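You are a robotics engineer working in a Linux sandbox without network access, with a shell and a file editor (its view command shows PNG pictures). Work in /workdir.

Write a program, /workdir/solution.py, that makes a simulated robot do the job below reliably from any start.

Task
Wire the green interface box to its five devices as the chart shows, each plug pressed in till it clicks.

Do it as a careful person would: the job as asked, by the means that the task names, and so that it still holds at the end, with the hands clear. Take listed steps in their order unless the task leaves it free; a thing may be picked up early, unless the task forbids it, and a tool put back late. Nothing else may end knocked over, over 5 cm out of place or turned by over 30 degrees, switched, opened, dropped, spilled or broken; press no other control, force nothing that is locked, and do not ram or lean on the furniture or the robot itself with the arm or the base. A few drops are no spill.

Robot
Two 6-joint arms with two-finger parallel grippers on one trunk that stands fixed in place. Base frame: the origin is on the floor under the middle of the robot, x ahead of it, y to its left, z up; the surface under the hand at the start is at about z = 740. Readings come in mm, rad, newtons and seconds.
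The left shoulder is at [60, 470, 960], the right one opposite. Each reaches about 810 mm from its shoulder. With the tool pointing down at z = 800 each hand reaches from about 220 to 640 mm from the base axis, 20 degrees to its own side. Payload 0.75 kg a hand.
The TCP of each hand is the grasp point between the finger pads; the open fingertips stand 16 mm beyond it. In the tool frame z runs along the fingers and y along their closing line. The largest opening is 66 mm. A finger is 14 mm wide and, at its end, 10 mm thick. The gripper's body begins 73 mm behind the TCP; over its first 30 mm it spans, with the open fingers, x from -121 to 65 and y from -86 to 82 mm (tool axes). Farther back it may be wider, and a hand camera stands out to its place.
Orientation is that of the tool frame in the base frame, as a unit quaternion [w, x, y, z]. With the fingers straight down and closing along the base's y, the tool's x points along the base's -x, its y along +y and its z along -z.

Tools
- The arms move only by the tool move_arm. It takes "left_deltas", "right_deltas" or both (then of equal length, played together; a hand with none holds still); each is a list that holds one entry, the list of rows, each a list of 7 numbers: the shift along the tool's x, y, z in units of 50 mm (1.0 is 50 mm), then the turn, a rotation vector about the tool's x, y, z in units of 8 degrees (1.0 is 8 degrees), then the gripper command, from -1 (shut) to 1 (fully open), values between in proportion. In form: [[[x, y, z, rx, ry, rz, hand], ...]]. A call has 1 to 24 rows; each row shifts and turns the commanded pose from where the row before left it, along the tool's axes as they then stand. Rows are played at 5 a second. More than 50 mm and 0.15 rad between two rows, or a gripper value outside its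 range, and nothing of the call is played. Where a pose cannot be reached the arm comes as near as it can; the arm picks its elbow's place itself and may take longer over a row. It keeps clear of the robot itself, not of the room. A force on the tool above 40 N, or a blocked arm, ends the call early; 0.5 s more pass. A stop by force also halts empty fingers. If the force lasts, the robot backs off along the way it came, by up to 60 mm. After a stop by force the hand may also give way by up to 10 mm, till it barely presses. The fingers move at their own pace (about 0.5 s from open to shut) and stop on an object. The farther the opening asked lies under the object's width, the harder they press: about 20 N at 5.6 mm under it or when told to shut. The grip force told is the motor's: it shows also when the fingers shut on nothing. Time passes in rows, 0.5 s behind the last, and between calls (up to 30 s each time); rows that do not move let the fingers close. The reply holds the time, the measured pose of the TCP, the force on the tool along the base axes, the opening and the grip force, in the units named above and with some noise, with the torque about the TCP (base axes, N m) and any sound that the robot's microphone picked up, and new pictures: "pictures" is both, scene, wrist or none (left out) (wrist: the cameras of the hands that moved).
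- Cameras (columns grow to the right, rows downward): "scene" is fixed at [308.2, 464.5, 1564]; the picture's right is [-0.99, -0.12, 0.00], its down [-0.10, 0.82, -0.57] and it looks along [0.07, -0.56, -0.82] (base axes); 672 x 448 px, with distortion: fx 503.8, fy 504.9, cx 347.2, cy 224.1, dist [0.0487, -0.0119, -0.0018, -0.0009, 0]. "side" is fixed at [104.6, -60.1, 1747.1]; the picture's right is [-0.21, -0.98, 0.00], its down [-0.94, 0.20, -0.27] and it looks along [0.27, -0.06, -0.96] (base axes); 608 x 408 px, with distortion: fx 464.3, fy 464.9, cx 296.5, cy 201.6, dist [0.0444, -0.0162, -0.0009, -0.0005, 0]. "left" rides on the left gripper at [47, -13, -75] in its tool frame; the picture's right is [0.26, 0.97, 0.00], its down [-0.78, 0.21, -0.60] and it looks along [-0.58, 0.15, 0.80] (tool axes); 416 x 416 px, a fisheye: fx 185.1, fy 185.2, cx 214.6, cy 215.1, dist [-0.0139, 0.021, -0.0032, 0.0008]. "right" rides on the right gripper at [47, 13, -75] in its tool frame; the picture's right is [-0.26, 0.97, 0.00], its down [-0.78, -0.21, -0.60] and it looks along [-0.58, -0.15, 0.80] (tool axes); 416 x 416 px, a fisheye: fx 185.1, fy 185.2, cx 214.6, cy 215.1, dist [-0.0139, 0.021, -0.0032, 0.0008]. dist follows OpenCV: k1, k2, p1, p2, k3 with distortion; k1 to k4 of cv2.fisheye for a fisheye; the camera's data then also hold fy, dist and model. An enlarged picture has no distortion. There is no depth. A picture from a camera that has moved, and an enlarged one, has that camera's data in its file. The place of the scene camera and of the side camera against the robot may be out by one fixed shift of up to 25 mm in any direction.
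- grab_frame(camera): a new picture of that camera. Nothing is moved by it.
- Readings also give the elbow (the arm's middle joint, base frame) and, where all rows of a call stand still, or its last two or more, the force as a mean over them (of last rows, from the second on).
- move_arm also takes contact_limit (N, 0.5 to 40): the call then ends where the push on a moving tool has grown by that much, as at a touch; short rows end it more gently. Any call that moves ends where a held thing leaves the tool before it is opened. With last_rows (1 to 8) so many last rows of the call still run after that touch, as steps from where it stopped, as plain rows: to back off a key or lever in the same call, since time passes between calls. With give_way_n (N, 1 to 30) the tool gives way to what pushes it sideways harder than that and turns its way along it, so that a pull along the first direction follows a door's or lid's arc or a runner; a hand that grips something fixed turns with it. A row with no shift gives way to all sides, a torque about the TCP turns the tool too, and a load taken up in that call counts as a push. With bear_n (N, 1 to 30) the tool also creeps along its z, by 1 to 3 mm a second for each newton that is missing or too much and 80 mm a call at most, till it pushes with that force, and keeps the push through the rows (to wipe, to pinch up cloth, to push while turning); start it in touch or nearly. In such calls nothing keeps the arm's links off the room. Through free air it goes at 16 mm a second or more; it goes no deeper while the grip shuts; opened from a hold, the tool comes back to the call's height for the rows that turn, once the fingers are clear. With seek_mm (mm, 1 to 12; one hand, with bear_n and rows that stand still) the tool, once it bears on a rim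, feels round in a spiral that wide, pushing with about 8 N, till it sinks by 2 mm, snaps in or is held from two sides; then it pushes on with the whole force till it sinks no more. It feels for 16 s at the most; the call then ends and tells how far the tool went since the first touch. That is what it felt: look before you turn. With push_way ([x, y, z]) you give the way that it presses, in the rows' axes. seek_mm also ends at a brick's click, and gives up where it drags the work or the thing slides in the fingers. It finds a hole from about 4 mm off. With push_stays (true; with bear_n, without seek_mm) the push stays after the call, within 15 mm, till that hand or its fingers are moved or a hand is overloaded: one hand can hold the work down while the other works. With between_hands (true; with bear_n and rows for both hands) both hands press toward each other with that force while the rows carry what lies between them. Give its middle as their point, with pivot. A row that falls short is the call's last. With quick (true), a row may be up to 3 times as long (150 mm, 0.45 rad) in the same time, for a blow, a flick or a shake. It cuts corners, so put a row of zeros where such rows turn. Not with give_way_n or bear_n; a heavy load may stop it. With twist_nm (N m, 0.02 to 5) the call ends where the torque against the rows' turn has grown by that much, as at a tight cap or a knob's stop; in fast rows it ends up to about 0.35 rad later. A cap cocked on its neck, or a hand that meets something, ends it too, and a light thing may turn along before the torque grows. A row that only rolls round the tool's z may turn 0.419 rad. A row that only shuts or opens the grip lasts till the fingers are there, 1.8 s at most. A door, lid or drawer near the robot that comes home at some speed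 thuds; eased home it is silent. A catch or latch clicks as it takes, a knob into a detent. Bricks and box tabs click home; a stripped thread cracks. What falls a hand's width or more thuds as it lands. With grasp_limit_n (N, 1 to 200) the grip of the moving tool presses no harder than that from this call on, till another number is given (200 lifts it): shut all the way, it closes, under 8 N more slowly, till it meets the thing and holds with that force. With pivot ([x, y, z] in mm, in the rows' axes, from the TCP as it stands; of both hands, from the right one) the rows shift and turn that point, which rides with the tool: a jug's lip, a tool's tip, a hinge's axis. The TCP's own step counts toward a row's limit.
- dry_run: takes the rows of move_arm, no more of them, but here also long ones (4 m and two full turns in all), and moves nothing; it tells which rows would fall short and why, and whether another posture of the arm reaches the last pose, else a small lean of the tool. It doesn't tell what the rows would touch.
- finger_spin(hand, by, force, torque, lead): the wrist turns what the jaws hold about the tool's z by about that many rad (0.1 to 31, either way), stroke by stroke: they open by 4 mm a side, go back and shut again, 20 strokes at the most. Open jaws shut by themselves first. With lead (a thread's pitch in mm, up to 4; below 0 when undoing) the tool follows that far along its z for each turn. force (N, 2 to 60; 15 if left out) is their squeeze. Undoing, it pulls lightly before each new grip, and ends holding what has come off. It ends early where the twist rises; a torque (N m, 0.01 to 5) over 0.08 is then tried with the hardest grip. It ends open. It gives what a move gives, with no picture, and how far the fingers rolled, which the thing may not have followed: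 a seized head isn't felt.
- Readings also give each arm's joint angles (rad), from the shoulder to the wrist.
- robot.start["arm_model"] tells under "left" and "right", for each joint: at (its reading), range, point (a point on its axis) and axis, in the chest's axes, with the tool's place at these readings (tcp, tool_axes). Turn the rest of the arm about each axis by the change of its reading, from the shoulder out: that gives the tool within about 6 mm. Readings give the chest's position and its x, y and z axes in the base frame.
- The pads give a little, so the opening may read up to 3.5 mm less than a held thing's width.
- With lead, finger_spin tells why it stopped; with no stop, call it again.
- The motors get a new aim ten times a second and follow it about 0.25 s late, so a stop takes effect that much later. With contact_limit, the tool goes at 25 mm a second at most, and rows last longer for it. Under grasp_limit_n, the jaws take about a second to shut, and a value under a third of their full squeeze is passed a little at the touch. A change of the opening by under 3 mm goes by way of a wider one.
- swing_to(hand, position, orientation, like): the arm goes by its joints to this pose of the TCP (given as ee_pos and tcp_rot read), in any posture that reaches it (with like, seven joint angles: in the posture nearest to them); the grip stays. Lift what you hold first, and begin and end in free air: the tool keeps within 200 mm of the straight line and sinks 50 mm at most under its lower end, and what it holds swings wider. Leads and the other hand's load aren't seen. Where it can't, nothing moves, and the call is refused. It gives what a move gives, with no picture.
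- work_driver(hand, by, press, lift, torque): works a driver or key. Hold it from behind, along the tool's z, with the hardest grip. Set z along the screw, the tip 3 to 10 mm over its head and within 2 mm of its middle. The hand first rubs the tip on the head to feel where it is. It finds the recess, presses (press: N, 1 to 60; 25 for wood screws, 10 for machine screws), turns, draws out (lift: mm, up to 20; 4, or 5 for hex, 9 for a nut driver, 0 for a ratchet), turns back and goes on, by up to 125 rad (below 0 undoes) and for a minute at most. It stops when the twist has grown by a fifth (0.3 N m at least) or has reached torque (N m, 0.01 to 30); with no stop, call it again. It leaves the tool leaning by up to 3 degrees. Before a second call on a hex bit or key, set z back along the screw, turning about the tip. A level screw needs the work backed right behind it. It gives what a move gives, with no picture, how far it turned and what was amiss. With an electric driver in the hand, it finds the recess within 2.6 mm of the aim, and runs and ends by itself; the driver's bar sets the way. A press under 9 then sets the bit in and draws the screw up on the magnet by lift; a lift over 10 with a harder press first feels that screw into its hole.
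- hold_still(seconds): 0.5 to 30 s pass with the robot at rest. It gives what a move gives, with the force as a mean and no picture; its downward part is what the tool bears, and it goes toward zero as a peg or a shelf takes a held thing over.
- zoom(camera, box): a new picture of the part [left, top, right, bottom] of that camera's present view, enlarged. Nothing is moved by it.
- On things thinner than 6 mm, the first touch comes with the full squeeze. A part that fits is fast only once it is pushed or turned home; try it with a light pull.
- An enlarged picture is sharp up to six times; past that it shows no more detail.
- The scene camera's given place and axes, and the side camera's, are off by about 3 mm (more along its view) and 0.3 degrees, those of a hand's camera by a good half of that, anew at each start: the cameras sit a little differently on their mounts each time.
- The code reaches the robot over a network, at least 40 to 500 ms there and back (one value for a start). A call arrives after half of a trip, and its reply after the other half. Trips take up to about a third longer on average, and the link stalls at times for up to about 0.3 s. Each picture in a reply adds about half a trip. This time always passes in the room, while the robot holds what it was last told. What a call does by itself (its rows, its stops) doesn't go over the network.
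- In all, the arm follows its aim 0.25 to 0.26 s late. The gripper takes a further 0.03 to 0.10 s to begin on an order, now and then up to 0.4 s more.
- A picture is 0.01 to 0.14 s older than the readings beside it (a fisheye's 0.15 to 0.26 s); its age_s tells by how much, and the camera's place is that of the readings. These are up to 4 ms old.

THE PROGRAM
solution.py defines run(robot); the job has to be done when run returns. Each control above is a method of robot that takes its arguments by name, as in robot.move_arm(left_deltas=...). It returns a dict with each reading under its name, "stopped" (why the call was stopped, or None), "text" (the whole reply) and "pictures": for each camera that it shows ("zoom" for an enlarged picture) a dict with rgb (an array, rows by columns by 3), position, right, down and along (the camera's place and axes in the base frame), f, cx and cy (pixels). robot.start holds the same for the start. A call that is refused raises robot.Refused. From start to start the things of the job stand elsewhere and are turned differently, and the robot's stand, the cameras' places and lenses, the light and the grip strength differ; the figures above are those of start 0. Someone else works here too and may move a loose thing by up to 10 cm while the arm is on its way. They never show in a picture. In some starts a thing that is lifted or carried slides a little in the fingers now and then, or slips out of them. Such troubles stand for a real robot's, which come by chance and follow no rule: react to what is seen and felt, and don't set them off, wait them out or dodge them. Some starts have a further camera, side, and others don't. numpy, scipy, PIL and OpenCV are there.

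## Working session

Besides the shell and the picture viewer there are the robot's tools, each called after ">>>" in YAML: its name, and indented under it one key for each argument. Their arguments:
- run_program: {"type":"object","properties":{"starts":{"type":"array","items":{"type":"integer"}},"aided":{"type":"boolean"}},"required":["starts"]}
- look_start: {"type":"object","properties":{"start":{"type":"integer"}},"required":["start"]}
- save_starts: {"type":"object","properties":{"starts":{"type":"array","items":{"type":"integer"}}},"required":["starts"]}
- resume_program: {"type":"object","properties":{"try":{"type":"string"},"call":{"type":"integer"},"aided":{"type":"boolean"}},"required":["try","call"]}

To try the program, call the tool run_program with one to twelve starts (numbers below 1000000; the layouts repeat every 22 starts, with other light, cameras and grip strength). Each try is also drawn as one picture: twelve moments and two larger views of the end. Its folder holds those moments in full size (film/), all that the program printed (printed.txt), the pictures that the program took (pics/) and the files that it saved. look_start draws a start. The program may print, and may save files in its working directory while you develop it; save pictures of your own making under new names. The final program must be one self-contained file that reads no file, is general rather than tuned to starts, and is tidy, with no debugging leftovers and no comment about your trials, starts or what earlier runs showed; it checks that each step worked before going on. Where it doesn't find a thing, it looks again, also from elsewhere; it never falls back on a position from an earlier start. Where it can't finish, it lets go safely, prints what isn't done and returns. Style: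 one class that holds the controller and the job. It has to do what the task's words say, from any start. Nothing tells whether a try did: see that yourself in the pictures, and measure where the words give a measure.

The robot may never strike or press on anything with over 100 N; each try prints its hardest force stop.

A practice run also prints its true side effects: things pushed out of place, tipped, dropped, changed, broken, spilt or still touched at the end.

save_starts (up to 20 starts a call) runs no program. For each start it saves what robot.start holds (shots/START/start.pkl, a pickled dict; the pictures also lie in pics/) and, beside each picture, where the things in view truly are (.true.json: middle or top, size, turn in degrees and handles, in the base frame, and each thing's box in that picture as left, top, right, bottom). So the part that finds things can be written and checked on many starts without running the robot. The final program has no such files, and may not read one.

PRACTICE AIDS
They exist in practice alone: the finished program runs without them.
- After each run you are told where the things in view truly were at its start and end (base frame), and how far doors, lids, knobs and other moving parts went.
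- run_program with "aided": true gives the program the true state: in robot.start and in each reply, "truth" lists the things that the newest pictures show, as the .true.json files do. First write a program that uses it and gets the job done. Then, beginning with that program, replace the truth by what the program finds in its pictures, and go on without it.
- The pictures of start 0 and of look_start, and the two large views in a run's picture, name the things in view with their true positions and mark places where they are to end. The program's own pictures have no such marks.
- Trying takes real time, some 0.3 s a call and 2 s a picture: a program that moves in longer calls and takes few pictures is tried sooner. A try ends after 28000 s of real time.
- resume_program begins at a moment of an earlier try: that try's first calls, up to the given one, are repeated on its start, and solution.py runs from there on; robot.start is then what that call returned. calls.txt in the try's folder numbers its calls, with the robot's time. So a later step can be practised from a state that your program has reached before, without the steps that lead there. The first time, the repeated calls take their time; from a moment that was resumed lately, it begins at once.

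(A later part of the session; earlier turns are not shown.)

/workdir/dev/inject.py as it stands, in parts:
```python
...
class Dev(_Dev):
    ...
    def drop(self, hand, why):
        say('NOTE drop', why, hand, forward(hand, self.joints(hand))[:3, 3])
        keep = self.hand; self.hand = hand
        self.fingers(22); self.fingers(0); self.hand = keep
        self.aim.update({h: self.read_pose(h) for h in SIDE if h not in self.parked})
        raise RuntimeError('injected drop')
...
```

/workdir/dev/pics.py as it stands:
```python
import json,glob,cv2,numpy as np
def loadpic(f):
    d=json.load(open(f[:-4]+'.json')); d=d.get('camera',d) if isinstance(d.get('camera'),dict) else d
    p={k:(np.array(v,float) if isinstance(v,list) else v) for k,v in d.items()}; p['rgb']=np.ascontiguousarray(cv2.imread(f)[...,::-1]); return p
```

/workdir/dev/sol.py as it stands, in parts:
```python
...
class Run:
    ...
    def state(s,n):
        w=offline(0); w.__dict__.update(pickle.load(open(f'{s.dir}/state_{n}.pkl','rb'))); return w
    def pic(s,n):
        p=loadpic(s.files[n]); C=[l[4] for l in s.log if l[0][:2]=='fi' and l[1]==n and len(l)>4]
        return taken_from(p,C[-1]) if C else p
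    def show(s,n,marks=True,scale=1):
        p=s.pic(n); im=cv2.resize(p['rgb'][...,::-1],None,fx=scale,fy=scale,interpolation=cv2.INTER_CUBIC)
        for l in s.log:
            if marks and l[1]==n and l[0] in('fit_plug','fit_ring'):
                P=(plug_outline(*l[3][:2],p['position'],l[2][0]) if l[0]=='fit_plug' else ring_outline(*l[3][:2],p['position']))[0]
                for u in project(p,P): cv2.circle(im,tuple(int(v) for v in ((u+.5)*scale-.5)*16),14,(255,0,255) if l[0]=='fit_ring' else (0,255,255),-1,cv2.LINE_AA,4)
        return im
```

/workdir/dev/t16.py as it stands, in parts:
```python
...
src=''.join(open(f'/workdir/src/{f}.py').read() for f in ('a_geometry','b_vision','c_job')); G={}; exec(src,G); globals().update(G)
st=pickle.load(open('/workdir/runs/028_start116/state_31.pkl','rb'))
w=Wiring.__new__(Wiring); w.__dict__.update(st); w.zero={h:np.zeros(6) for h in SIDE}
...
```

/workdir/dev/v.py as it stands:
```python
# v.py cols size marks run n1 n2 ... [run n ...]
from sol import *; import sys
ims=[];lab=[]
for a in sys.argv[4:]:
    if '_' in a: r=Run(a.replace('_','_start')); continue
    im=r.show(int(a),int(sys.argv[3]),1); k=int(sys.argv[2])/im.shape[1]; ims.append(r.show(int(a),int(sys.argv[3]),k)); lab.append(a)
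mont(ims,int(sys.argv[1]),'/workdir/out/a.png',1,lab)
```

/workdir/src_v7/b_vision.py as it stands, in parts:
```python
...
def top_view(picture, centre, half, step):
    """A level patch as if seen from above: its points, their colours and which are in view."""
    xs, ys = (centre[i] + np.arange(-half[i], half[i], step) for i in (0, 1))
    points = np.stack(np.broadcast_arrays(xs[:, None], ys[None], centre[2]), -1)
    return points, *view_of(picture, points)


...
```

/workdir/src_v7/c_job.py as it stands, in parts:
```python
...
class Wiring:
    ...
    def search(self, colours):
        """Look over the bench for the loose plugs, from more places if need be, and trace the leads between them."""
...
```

```bash
cd /workdir/dev; cat > t17.py <<'EOF'
# slide of the plug in the fingers between pick and first gauge
import glob,re,sys,numpy as np
np.set_printoptions(precision=1,suppress=True,linewidth=200)
A=[]
for d in sorted(sum((glob.glob(f'/workdir/runs/{a}*') for a in sys.argv[1:]),[])):
    held={}; hand=None; first=False; out=[]
    for l in open(d+'/dev.txt'):
        w=l.split()
        if len(w)<2: continue
        if w[1]=='PICK': hand=w[2]
        if w[1]=='PICKED': m=re.search(r'\[(.*?)\] (\S+)',l); held[hand]=np.r_[np.array(m[1].split(),float),float(m[2])]
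        if w[1]=='INSERT': hand=w[2]
        if w[1]=='GAUGE':
            m=re.search(r'h (\S+) tilt.*held \[(.*?)\] (\S+)',l); h=np.r_[np.array(m[2].split(),float),float(m[3])]
            if float(m[1])>2 and hand in held:
                dd=h-held[hand]; A.append(dd)
                if np.linalg.norm(dd[:3])>3 or abs(dd[3])>5: out.append(f'{w[0]}{hand[0]}{dd}')
            held[hand]=h
    if out: print(d[-11:],*out)
print(len(A))
EOF
python3 t17.py 020 021 025 026 028 029
```

```text
025_start69 253r[-1.9 -0.3  3.2  4.9]
025_start71 755r[-6.2  0.3  2.6  4.3]
025_start78 1197l[ 2.7  0.  -1.6 -3.7]
026_start81 532r[ 1.7 -0.3 -3.4 -7.8]
2735
```

```bash
cd /workdir/runs; for s in 110 111 113 114 116 121 128 119 82 83 85 86; do echo "== $s"; grep -E "NOTE|SETBACK|SEATED|LAY| PICK |CRASH" 030_start$s/dev.txt | sed -E 's/ bias.*//; s/ cost.*//; s/; the commanded.*//; s/\(the readings.*//; s/\.[0-9]*//g; s/ +/ /g; s/SETBACK injected drop//; s/SETBACK/!/; s/NOTE drop/DROP/; s/SEATED /+/; s/ \{\}//; s/PICK //; s/left/l/g; s/right/r/g; s/the //g; s/ plug//; s/\[ /[/' | awk '{n=$1; $1=""; if($0!="" && $0!=p) printf "%s%s;", ($0~/DROP/?"\n"n:""), $0; p=$0} END{print ""}' | grep -E "DROP" | cut -c1-620; done
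```

```text
== 110
84 DROP carry 93/119 l [407 126 899 ]; NOTE thud; LAY r blue; l blue [381 173] 135; r blue [270 -282] -135; +wire sensor; +port 3; l green [349 253] 90; r green [352 -325] -90;
296 DROP carry 12/69 l [359 175 868]; NOTE thud; LAY r green; l green [338 282] 120; r green [273 -223] -128; +flow switch; +port 5; l yellow [370 153] 98; r yellow [386 -423] -90; +gas valve;
570 DROP guide r [544 -79 853]; r yellow [412 -190] -90; +port 2; l red [400 234] 98; r red [394 -341] -90; +port 1; +crash sensor; l black [334 132] 90; r black [296 -443] -98; +warning lamp; LAY l black; r black [318 -90] 128; +port 4;
== 111
256 DROP carry 103/121 l [436 160 909 ]; NOTE thud; LAY r red;
264 DROP carry 14/117 r [357 -167 945 ]; NOTE thud; NOTE injected drop; r green [268 -265] -90; l green [350 298] 90; +port 5; +flow switch; l black [293 391] 98; r black [319 -183] -90; +port 4; +warning lamp; l red [445 216] 105; r red [295 -237] 180; +port 1; +crash sensor; l yellow [335 249] 98; r yellow [355 -326] -90;
744 DROP guide l [532 393 854]; +port 2; l yellow [540 467] 128; ! yellow is no longer where it was seen; l yellow [540 467 ] 128; ! yellow is no longer where it was seen; l yellow [540 468 ] 128; ! yellow is no longer where it was seen; l yellow [540 467] 128; ! yellow is not seen clearly; l yellow [540 467] 128; ! yellow is no longer where it was seen; l yellow [540 466] 128; ! yellow is no longer where it was seen; l yellow [542 466] 128; ! yellow is no longer where it was seen; l yellow [540 466] 128; ! yellow is no longer where it was seen; l yellow [540 467] 128; ! yellow is no longer where it was seen;
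== 113
197 DROP carry 91/127 r [406 -123 897]; NOTE thud; LAY l yellow;
202 DROP carry 41/97 l [359 233 936]; NOTE thud; NOTE injected drop; l red [392 268] 90; r red [406 -305] -90; +port 1; +crash sensor; r yellow [475 -161] -98; ! something bars way to yellow; r green [259 -350] -90; l green [284 223] 90; +port 5; +flow switch; r yellow [475 -161] -98; ! something bars way to yellow; l black [302 300] 90; r black [311 -275 ] -90; +warning lamp; LAY l black; r black [312 -1] 142; +port 4; r yellow [476 -162] -98; ! something bars way to yellow; r yellow [481 -161] -90; ! arm was stopped in row 5 (r hand): force on tool passed its limit at 40 N; r yellow [481 -161] -90; ! arm was st
897 DROP guide l [530 345 853]; l yellow [504 -28] -45; +port 2; ! no hand can take yellow;
== 114
99 DROP carry 88/122 r [397 -179 890]; NOTE thud; LAY l blue; l green [271 250] 90; r green [299 -322] -83;
209 DROP carry 100/103 l [485 156 890]; LAY r green; l green [466 213 ] 150; r green [245 -177] -135; +port 5; LAY l green; l green [276 174] 135; +flow switch; l yellow [362 128] 90; r yellow [364 -448] -90; +gas valve; +port 2; r blue [463 -210] -105; ! something bars way to blue; r blue [463 -210] -105; ! something bars way to blue; r blue [463 -211] -105; ! something bars way to blue; l red [415 291] 90; r red [388 -285] -90; +port 1; +crash sensor; l black [365 338] 90; r black [341 -237] -90; +port 4; +warning lamp; r blue [479 -224] -90; ! r hand cannot take blue on as it holds it; LAY r blue; r blue [480 
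== 116
80 DROP carry 12/96 r [437 -247 870]; NOTE thud; LAY l blue; r green [271 -299] -90; l green [269 277] 90;
182 DROP carry 12/69 r [298 -224 874]; NOTE thud; LAY l green; r blue [456 -277] -83; l blue [289 269] 120; +port 3; +wire sensor; l red [406 302] 90; r red [421 -274] -90; +port 1; +crash sensor; l yellow [368 253] 90; r yellow [371 -324] -90; +gas valve; +port 2; r green [242 -344] -112; l green [293 187] 120; +port 5;
777 DROP guide l [527 167 850]; l black [344 328] 90; r black [352 -248] -90; +warning lamp; LAY l black; r black [324 -4 ] 142; +port 4; ! no green is in sight;
== 121
312 DROP carry 58/83 r [430 -277 906]; NOTE thud; LAY l red;
321 DROP carry 27/121 l [385 85 965]; NOTE injected drop; NOTE thud; l green [263 112] 90; r green [312 -459] -83; +flow switch; +port 5; l red [323 192] 158; r red [330 -311] -112; +port 1;
540 DROP guide r [532 -296 843]; LAY r red; r red [332 -373] -135; +crash sensor; l black [322 275] 90; r black [308 -300] -98; +warning lamp; LAY l black; r black [320 -30] 128; +port 4;
== 128
99 DROP carry 57/89 r [417 -65 896]; NOTE thud; LAY l blue; l green [289 223] 90; r green [295 -345] -90;
207 DROP carry 47/110 l [415 205 907]; NOTE thud; LAY r green; l green [449 153 ] 82; r green [304 -391] -120; +flow switch; +port 5; l yellow [377 177] 90; r yellow [373 -395] -90; +gas valve; +port 2; r blue [407 -186] -98; l blue [261 329] 135; +port 3; +wire sensor; l red [394 304] 90; r red [431 -263] -83; +port 1; +crash sensor; l black [414 378] 75; r black [337 -187] -98; +port 4;
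921 DROP guide r [521 -300 825]; r black [547 -396] -67; ! arm was stopped in row 5 (r hand): force on tool passed its limit at 44 N; r black [547 -396] -67; ! arm was stopped in row 5 (r hand): force on tool passed its limit at 40 N; r black [551 -396 ] -60; ! sits badly in r hand; LAY r black; r black [272 -382] -120; +warning lamp;
== 119
345 DROP carry 65/121 r [381 -295 912]; LAY l green;
353 DROP carry 102/123 l [302 32 874]; NOTE injected drop; l yellow [363 145] 75; r yellow [325 -428] -90; +gas valve; +port 2; l black [263 221] 150; r black [344 -212] -128; +warning lamp; LAY l black; r black [325 -62] 150; ! sits badly in r hand; LAY r black; r black [347 -100] 112;
909 DROP guide r [502 -166 850]; LAY r black; r black [349 -215] -90; +port 4; l red [342 -39] 135; r red [375 -505] -128; +crash sensor; LAY l red; r red [291 -7] 142; +port 1; r green [422 -279] -98; ! something bars way to green; r green [422 -279] -98; ! something bars way to green; r green [422 -279] -98; ! something bars way to green; r green [422 -280] -98; ! something bars way to green; l green [361 215] 150; +flow switch; r green [398 -290] -98; +port 5;
== 82
79 DROP carry 62/92 r [433 -91 900]; LAY l blue; l yellow [373 283] 90; r yellow [377 -293] -90;
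160 DROP carry 27/83 l [387 255 881]; NOTE thud; LAY r yellow; l black [299 372] 98; r black [348 -201] -83; +port 4; +warning lamp; l green [298 161] 90; r green [292 -410] -90; +flow switch; +port 5; r blue [436 -211] -90; l blue [409 364] 98;
573 DROP guide r [540 -23 857]; +wire sensor; ! no hand can take blue; l red [427 287] 90; r red [416 -290] -90; +port 1; +crash sensor; ! no hand can take blue; l yellow [403 230] 90; r yellow [341 -337] -112; +gas valve; +port 2; ! no blue is in sight; ! no hand can take blue;
== 83
91 DROP carry 42/132 l [458 155 904]; NOTE thud; LAY r yellow; l black [275 352] 98; r black [345 -213] -83; +port 4; +warning lamp; l green [331 341] 90; r green [281 -230] -90;
381 DROP carry 30/102 l [346 256 876]; NOTE thud; LAY r green; l yellow [501 190] 82; r yellow [380 -363] -112; +gas valve; +port 2; r red [434 -254] -83; l red [404 317] 90;
640 DROP guide r [533 -247 842]; +port 1; LAY r red; r red [321 -303 ] -142; +crash sensor; r blue [458 -292] -90; l blue [451 278] 90; +port 3; +wire sensor; l green [377 155] 90; r green [262 -394] -120; +flow switch; +port 5;
== 85
87 DROP carry 106/113 l [483 55 897]; NOTE thud; LAY r black; r green [272 -166] -90; l green [280 407] 90; +port 5; +flow switch; r red [434 -108] -90; l red [425 468 ] 90;
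360 DROP carry 86/116 r [402 -96 895]; NOTE thud; LAY l red; r red [392 -188] -120; l red [283 306 ] 120; +crash sensor; +port 1; l black [469 144] 105; ! something bars way to black; r yellow [376 -204] -90; l yellow [368 371] 90;
656 DROP guide l [532 460 851]; LAY r yellow; l black [469 142] 105; ! something bars way to black; r yellow [336 90] -135; LAY r yellow; r blue [457 -247] -90; ! arm was stopped in row 3 (r hand): held thing l tool; r yellow [313 -259] -105; l yellow [269 304] 112; +gas valve; LAY r yellow; l yellow [382 64] -75; +port 2; l black [475 168] 98; ! something bars way to black; l black [478 170] 90; ! something bars way to black; l black [478 170] 90; ! something bars way to black; l blue [449 317] 90; r blue [464 -258] -90; +wire sensor; +port 3; r black [310 -214] -105; +warning lamp; ! no hand can take black;
== 86
325 DROP carry 69/102 l [365 211 894]; NOTE thud; LAY r green;
336 DROP carry 32/86 r [330 -227 935]; NOTE thud; NOTE injected drop; r black [271 -294] -90; l black [352 272] 75; +warning lamp;
477 DROP guide l [540 -71 855]; ! no hand can take black; l yellow [357 183] 75; r yellow [332 -384] -90; +gas valve; +port 2; ! no hand can take black; ! no green is in sight;
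```

```bash
cd /workdir/dev; for s in 113 114 119 85; do echo == $s; awk '/STYLE/{st=$3} /fit_plug/{pic=$3; at=$0; sub(/.*at /,"",at); sub(/ d\[.*/,"",at)} / PICK /{h=$3} / SANK /{sk=$3} /bars the way|passed its limit/&&/SETBACK/{print $1,h,st,pic,at,"short",sk}' ../runs/030_start$s/dev.txt; done
```

```text
== 113
390 right t27l8s34 #101 [ 474.5 -160.7  747.3] short 14.0
546 right t21l8s34 #141 [ 474.3 -160.9  747.1] short 14.0
771 right t27l0s50 #192 [ 475.3 -161.   747.1] short 18.3
802 right t-27l0s-34 #199 [ 478.4 -161.8  749.5] short 18.3
835 right t-27l-8s-34 #206 [ 478.4 -162.4  748.7] short 18.3
== 114
694 right t27l8s34 #162 [ 461.8 -210.   748.5] short 13.2
743 right t27l0s34 #173 [ 462.  -210.   748.5] short 26.9
788 right t21l8s34 #184 [ 461.7 -210.   747.8] short 14.9
1173 right t0l8s0 #281 [ 468.4 -218.2  747. ] short 15.6
== 119
1305 right t27l8s17 #314 [ 422.1 -271.8  749.9] short 24.2
1336 right t27l8s34 #321 [ 422.8 -270.6  749.4] short 15.6
1371 right t21l8s34 #328 [ 422.6 -271.   748.4] short 15.1
1402 right t-9l8s0 #335 [ 420.3 -271.7  746. ] short 13.3
== 85
580 left t27l-8s-34 #137 [467.6 140.3 748. ] short 17.9
766 left t21l-8s-34 #176 [467.5 140.6 747.6] short 17.6
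1151 left t27l-8s-17 #260 [475.2 166.1 748. ] short 22.4
1200 left t27l-8s-34 #270 [475.1 165.7 747.9] short 12.9
1248 left t21l-8s-34 #280 [475.  165.9 747.4] short 13.3
```

```bash
cd /workdir/dev; python3 v.py 4 310 0 030_113 99 101 192 199 030_114 160 162 173 281 030_119 312 314 321 335 030_85 135 137 258 260
```

```text
(no output)
```

View /workdir/out/a.png

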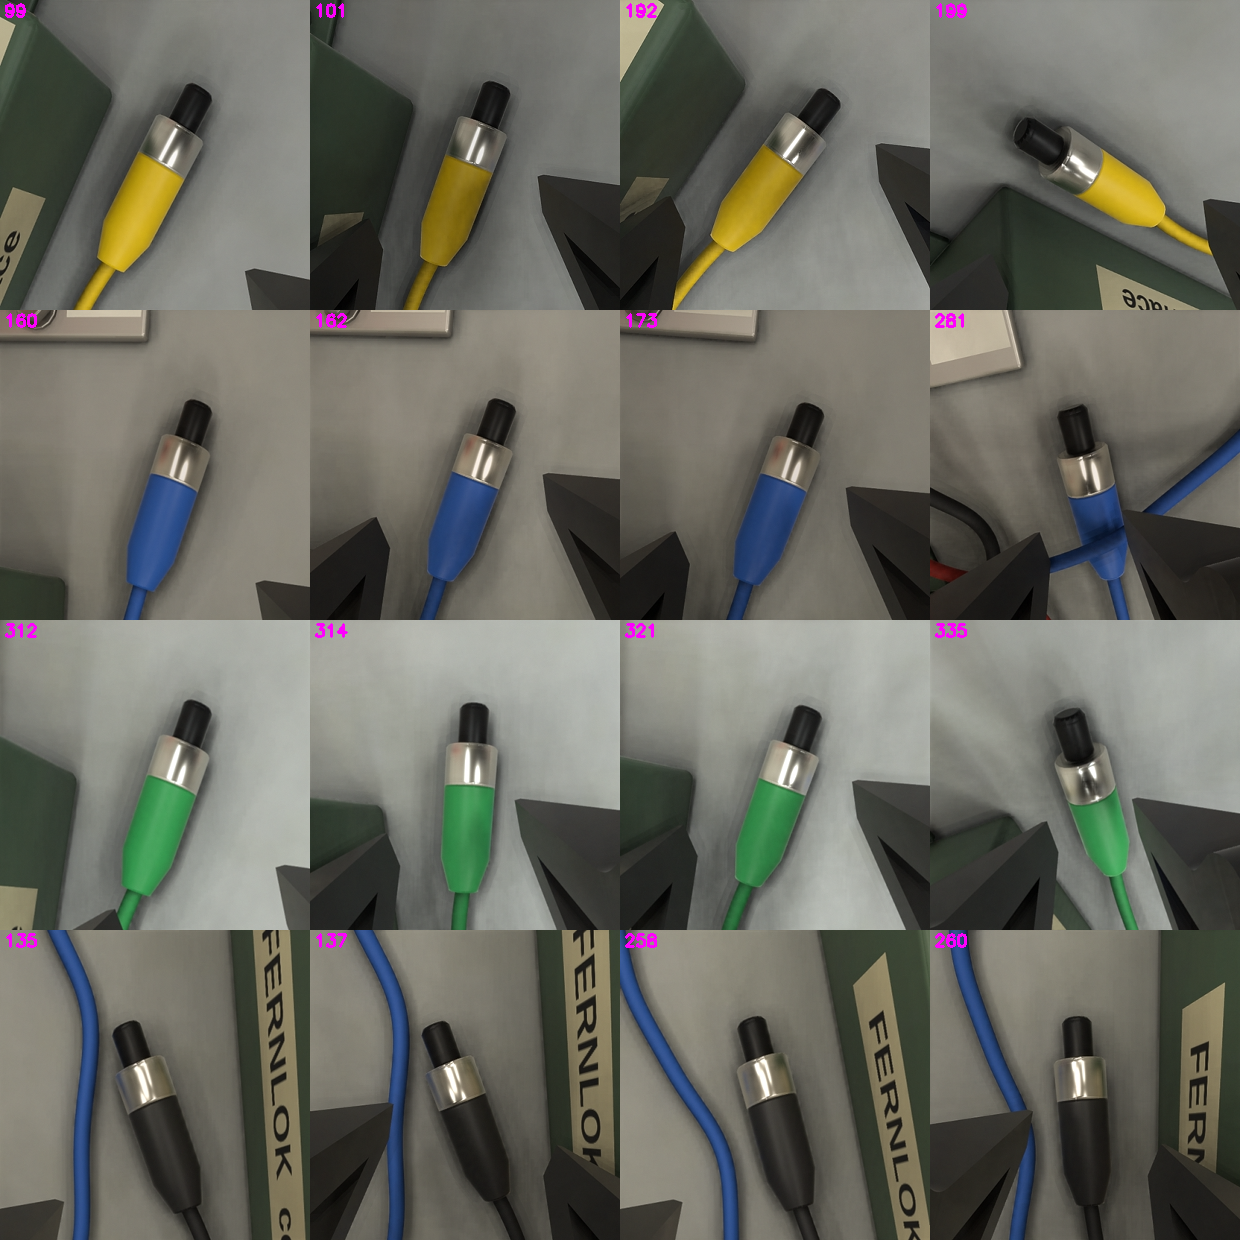

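```bash
cd /workdir/dev; cat > t18.py <<'EOF'
from sol import *
r=Run('028_start116'); w=r.state(31)
print({k:v for k,v in w.sockets.items() if k in('port 1','port 5')})
ims=[]
for n in (0,3,4,7):
    p=r.pic(n)
    # the logged pose of find_plugs after calibration
    for z in (740,796):
        pts,im,seen=top_view(p,np.array([540,-30,z]),(80,170),0.5)
        im=im[...,::-1].astype(np.uint8).copy()
        for x in range(470,620,10):
            cv2.line(im,(0,int((x-460)*2)),(8 if x%50 else 20,int((x-460)*2)),(255,0,255),1)
            if x%50==0: cv2.putText(im,str(x),(22,int((x-460)*2)+4),0,.4,(255,0,255))
        for y in range(-190,140,10):
            cv2.line(im,(int((y+200)*2),0),(int((y+200)*2),8 if y%50 else 20),(255,0,255),1)
            if y%50==0: cv2.putText(im,str(y),(int((y+200)*2)-10,32),0,.4,(255,0,255))
        if n in(0,4): ims.append(im)
    print(n,p['position'])
cv2.imwrite('/workdir/out/a.png',np.vstack([np.hstack(ims[:2]),np.hstack(ims[2:])]))
EOF
python3 t18.py
```

```text
{'port 1': array([558.4,  56. , 799. ]), 'port 5': array([ 557.4, -120.9,  799. ])}
0 [ 350.1   69.4 1027.9]
3 [ 299.1  118.6 1028.9]
4 [ 348.8  -64.9 1029.1]
7 [ 300.5 -117.2 1028.7]
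```

View /workdir/out/a.png

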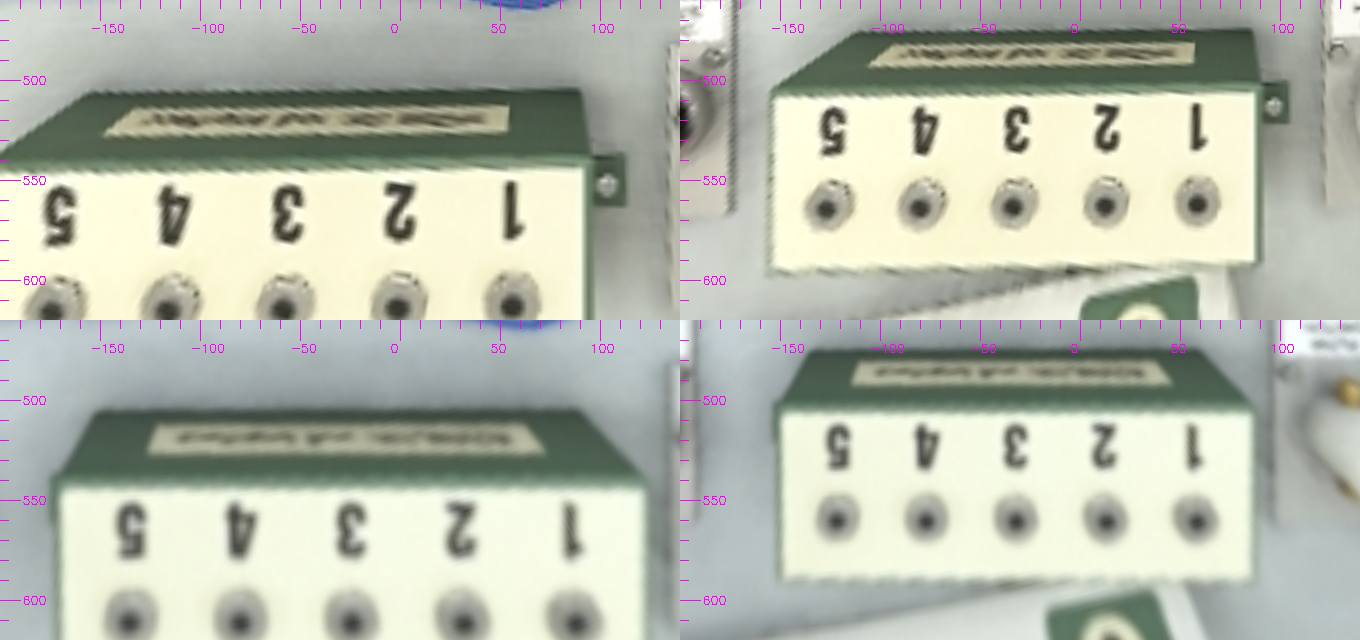

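```bash
cd /workdir; ls; ls src src_v7; diff -r src src_v7 && echo same; wc -l src/*.py; cat build.sh
```

```text
__pycache__
build.sh
dev
out
pics
runs
shots
solution.py
src
src_v1
src_v2
src_v3
src_v4
src_v5
src_v6
src_v7
start0
src:
a_geometry.py
b_vision.py
c_job.py
z_dev.py

src_v7:
a_geometry.py
b_vision.py
c_job.py
z_dev.py
same
  179 src/a_geometry.py
  443 src/b_vision.py
  946 src/c_job.py
  100 src/z_dev.py
 1668 total
#!/bin/bash
# build.sh final | dev [run call]
cd /workdir; cat src/a_geometry.py src/b_vision.py src/c_job.py > solution.py
if [ "$1" = dev ]; then
  if [ -n "$2" ]; then echo "RESUME = ('$2', $3)" >> solution.py; else echo "RESUME = None" >> solution.py; fi
  echo "SURVEY = ${SURVEY:-False}" >> solution.py
  cat src/z_dev.py >> solution.py
fi
python3 -m py_compile solution.py
```

```bash
cd /workdir; cat src/a_geometry.py
```

```text
"""Wire the green interface box to its five devices as the chart shows.

Each plug is taken off the bench with the fingers leaning toward its tip, so that the hand's camera
sees the nose. It is turned upright, led into its socket by sight and pressed till it clicks.
Lengths are in mm and angles in rad; a pose is a 4 x 4 matrix in the base frame.
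"""
from contextlib import suppress
from itertools import combinations, permutations, product
from operator import itemgetter

import cv2
import numpy as np
from numpy.linalg import inv, norm
from scipy.optimize import least_squares
from scipy.spatial.distance import cdist
from scipy.spatial.transform import Rotation

BENCH = 740.0
UP = np.array([0.0, 0.0, 1.0])
SIDE = {'left': 1, 'right': -1}
DEG = np.pi / 180
cost_of = itemgetter(0)

# The arms. Joint vectors leave out the readings' third entry, which never moves.
JOINT_LOW = np.array([-3.054, -1.815, 0.035, -3.054, -1.833, -3.054])
JOINT_HIGH = np.array([3.054, 1.222, 3.107, 3.054, 2.199, 3.054])
STIFFNESS = np.array([140, 230, 200, 45, 130, 20]) * 1e3    # N mm / rad
DEAD_BAND = np.array([10, 26, 15, 8, 4, 12]) * 1e-3         # command lost to friction at a reversal
ZERO_ERROR = np.array([0.8, 0.6, 0.6, 3, 2.5, 3.5]) * DEG   # how far a joint's reading may be out
LEVER = np.array([600, 600, 450, 150, 220, 40])             # rough travel of a held plug per rad
STAND_FRONT = 173.0                                         # the arms keep their hands ahead of this x
TOUCH_FORCE = 6.5                                           # N; friction alone shows less on the way down
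HAND_OUTLINE = np.array(                                    # finger roots, rail, camera and housing, tool frame
    [(x, y, z) for x in (-16, 0, 16) for y, z in ((30, -25), (-30, -25), (40, -45), (-40, -45))]
    + [(x, y, -73) for x in (-22, 0, 22) for y in np.linspace(-86, 86, 13)]
    + [(x, y, z) for x, z in ((45, -73), (65, -73), (-60, -80), (-80, -80), (-100, -84), (-121, -88))
       for y in (-22, 0, 22)])

# A plug: distances from the tip and radii. A socket: a metal ring round a dark hole.
NOSE_END, COLLAR_END, BODY_END, TAIL_END = 11.2, 22.2, 42.5, 53.0
NOSE_RADIUS, COLLAR_RADIUS, BODY_RADIUS, TAIL_RADIUS = 4.15, 7.5, 7.35, 4.2
GRIP_AT = 33.0
PAD_REACH = 10.5                                # how far beyond the TCP the axis of a held plug lies
TILTS_TO_PLUG = (27, 21)                        # degrees that the fingers slant toward the tip
TILTS_TO_MOVE = (27, 18, 9, 0, -9, -18, -27)
CLICKS = ('snap', 'click')
HOME_DEPTH = 9.0                                # a nose that is seen this deep is past the socket's catch
RING_RADIUS, HOLE_RADIUS, RING_HEIGHT = 10.9, 4.6, 2.8
LEAD_SPAN = 550.0                               # from one plug's tip to where the other is gripped, laid out
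ARCH_SPAN, ARCH_HEIGHT = 380.0, 145.0           # the same with one end plugged in; the rise with both
PORT_PITCH = 44.0
PORTS = [f'port {number}' for number in range(1, 6)]
SOCKET_HEIGHT = {'gas valve': 65, 'wire sensor': 50, 'flow switch': 55, 'crash sensor': 51,
                 'warning lamp': 37, **dict.fromkeys(PORTS, 59)}

SIGN_COLOUR = {'gas valve': 'black', 'wire sensor': 'blue', 'flow switch': 'white', 'crash sensor': 'red',
               'warning lamp': 'orange'}
HUE = {'red': (0, 16), 'orange': (33, 12), 'yellow': (55, 18), 'green': (135, 32), 'blue': (218, 32)}
TINT = {'red': (1, -.5, -.5), 'yellow': (.5, .5, -1), 'blue': (-.8, -.2, 1), 'green': (-.7, 1, -.3),
        'black': (-.33, -.33, -.33)}


# ---------------------------------------------------------------- geometry

def unit(v):
    return np.asarray(v, float) / max(norm(v), 1e-9)


def flat(v):
    return np.array([v[0], v[1], 0.0])


def across(v, axis):
    """The part of a vector that is square to an axis."""
    return v - axis * (v @ axis)


def heading(angle):
    return np.array([np.cos(angle), np.sin(angle), 0.0])


def angle_between(a, b):
    return np.arctan2(norm(np.cross(a, b)), np.dot(a, b))


def ramp(value, zero, one):
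    return np.clip((value - zero) / (one - zero), 0, 1)


def rotation(vector):
    return Rotation.from_rotvec(vector).as_matrix()


def rotation_vector(matrix):
    return Rotation.from_matrix(matrix).as_rotvec()


def align(a, b):
    """The smallest rotation that turns direction a into direction b."""
    return rotation(unit(np.cross(a, b)) * angle_between(a, b))


def about_y(angle):
    c, s = np.cos(angle), np.sin(angle)
    return np.array([[c, 0, s], [0, 1, 0], [-s, 0, c]])


def about_z(angle):
    c, s = np.cos(angle), np.sin(angle)
    return np.array([[c, -s, 0], [s, c, 0], [0, 0, 1]])


def pose(turn, position):
    out = np.eye(4)
    out[:3, :3], out[:3, 3] = turn, position
    return out


def shifted(frame, shift):
    return pose(frame[:3, :3], frame[:3, 3] + shift)


def place(frame, points):
    return points @ frame[:3, :3].T + frame[:3, 3]


def facing(yaw, dip):
    """Tool axes with the fingers pointing `dip` below the level heading `yaw`, the camera beneath."""
    return about_z(yaw) @ about_y(np.pi / 2 + dip)


def usual_hold(tilt):
    """The tip and the axis, in tool axes, of a plug that was taken with the fingers so tilted."""
    axis = np.array([np.cos(tilt), 0, np.sin(tilt)])
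    return GRIP_AT * axis + PAD_REACH * UP, axis


def tilt_of(held):
    return np.arctan2(held[1][2], held[1][0])


def forward(hand, q):
    sign = -SIDE[hand]
    swivel = about_z(sign * q[0])
    forearm = swivel @ about_y(q[1] + q[2])
    wrist = [60, 470 * SIDE[hand], 960] + swivel @ about_y(q[1]) @ [60, 0, 300] + 300 * forearm[:, 2]
    tool = forearm @ about_z(sign * q[3]) @ about_y(q[4]) @ about_z(sign * q[5])
    return pose(tool, wrist + 199.7 * tool[:, 2])


def postures(hand, tool):
    """Joint angles for a tool pose, with the wrist bent either way. Too far, the arm is stretched."""
    sign = -SIDE[hand]
    wrist = tool[:3, 3] - 199.7 * tool[:3, 2] - [60, 470 * SIDE[hand], 960]
    upper, crank = np.hypot(60, 300), np.arctan2(60, 300)
    bend = np.arccos(np.clip((wrist @ wrist - upper ** 2 - 300 ** 2) / (600 * upper), -1, 1))
    swivel = np.arctan2(wrist[1], wrist[0])
    lean = np.arctan2(norm(wrist[:2]), wrist[2]) - np.arctan2(300 * np.sin(bend), upper + 300 * np.cos(bend))
    m = (about_z(swivel) @ about_y(lean + bend)).T @ tool[:3, :3]
    return [np.array([sign * swivel, lean - crank, bend + crank, sign * np.arctan2(way * m[1, 2], way * m[0, 2]),
                      way * np.arccos(np.clip(m[2, 2], -1, 1)), sign * np.arctan2(way * m[2, 1], -way * m[2, 0])])
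            for way in (1, -1)]


def posture_near(hand, tool, q):
    return min(postures(hand, tool), key=lambda other: abs(other - q).sum())


def yaw_of(tool):
    """The heading of a tool that stands as `facing` gives it."""
    return np.arctan2(-tool[0, 1], tool[1, 1])


def jacobian(hand, q):
    """Travel of the TCP per rad of each joint, 3 x 6."""
    here = forward(hand, q)[:3, 3]
    return np.array([(forward(hand, q + step)[:3, 3] - here) / 1e-4 for step in np.eye(6) * 1e-4]).T
```

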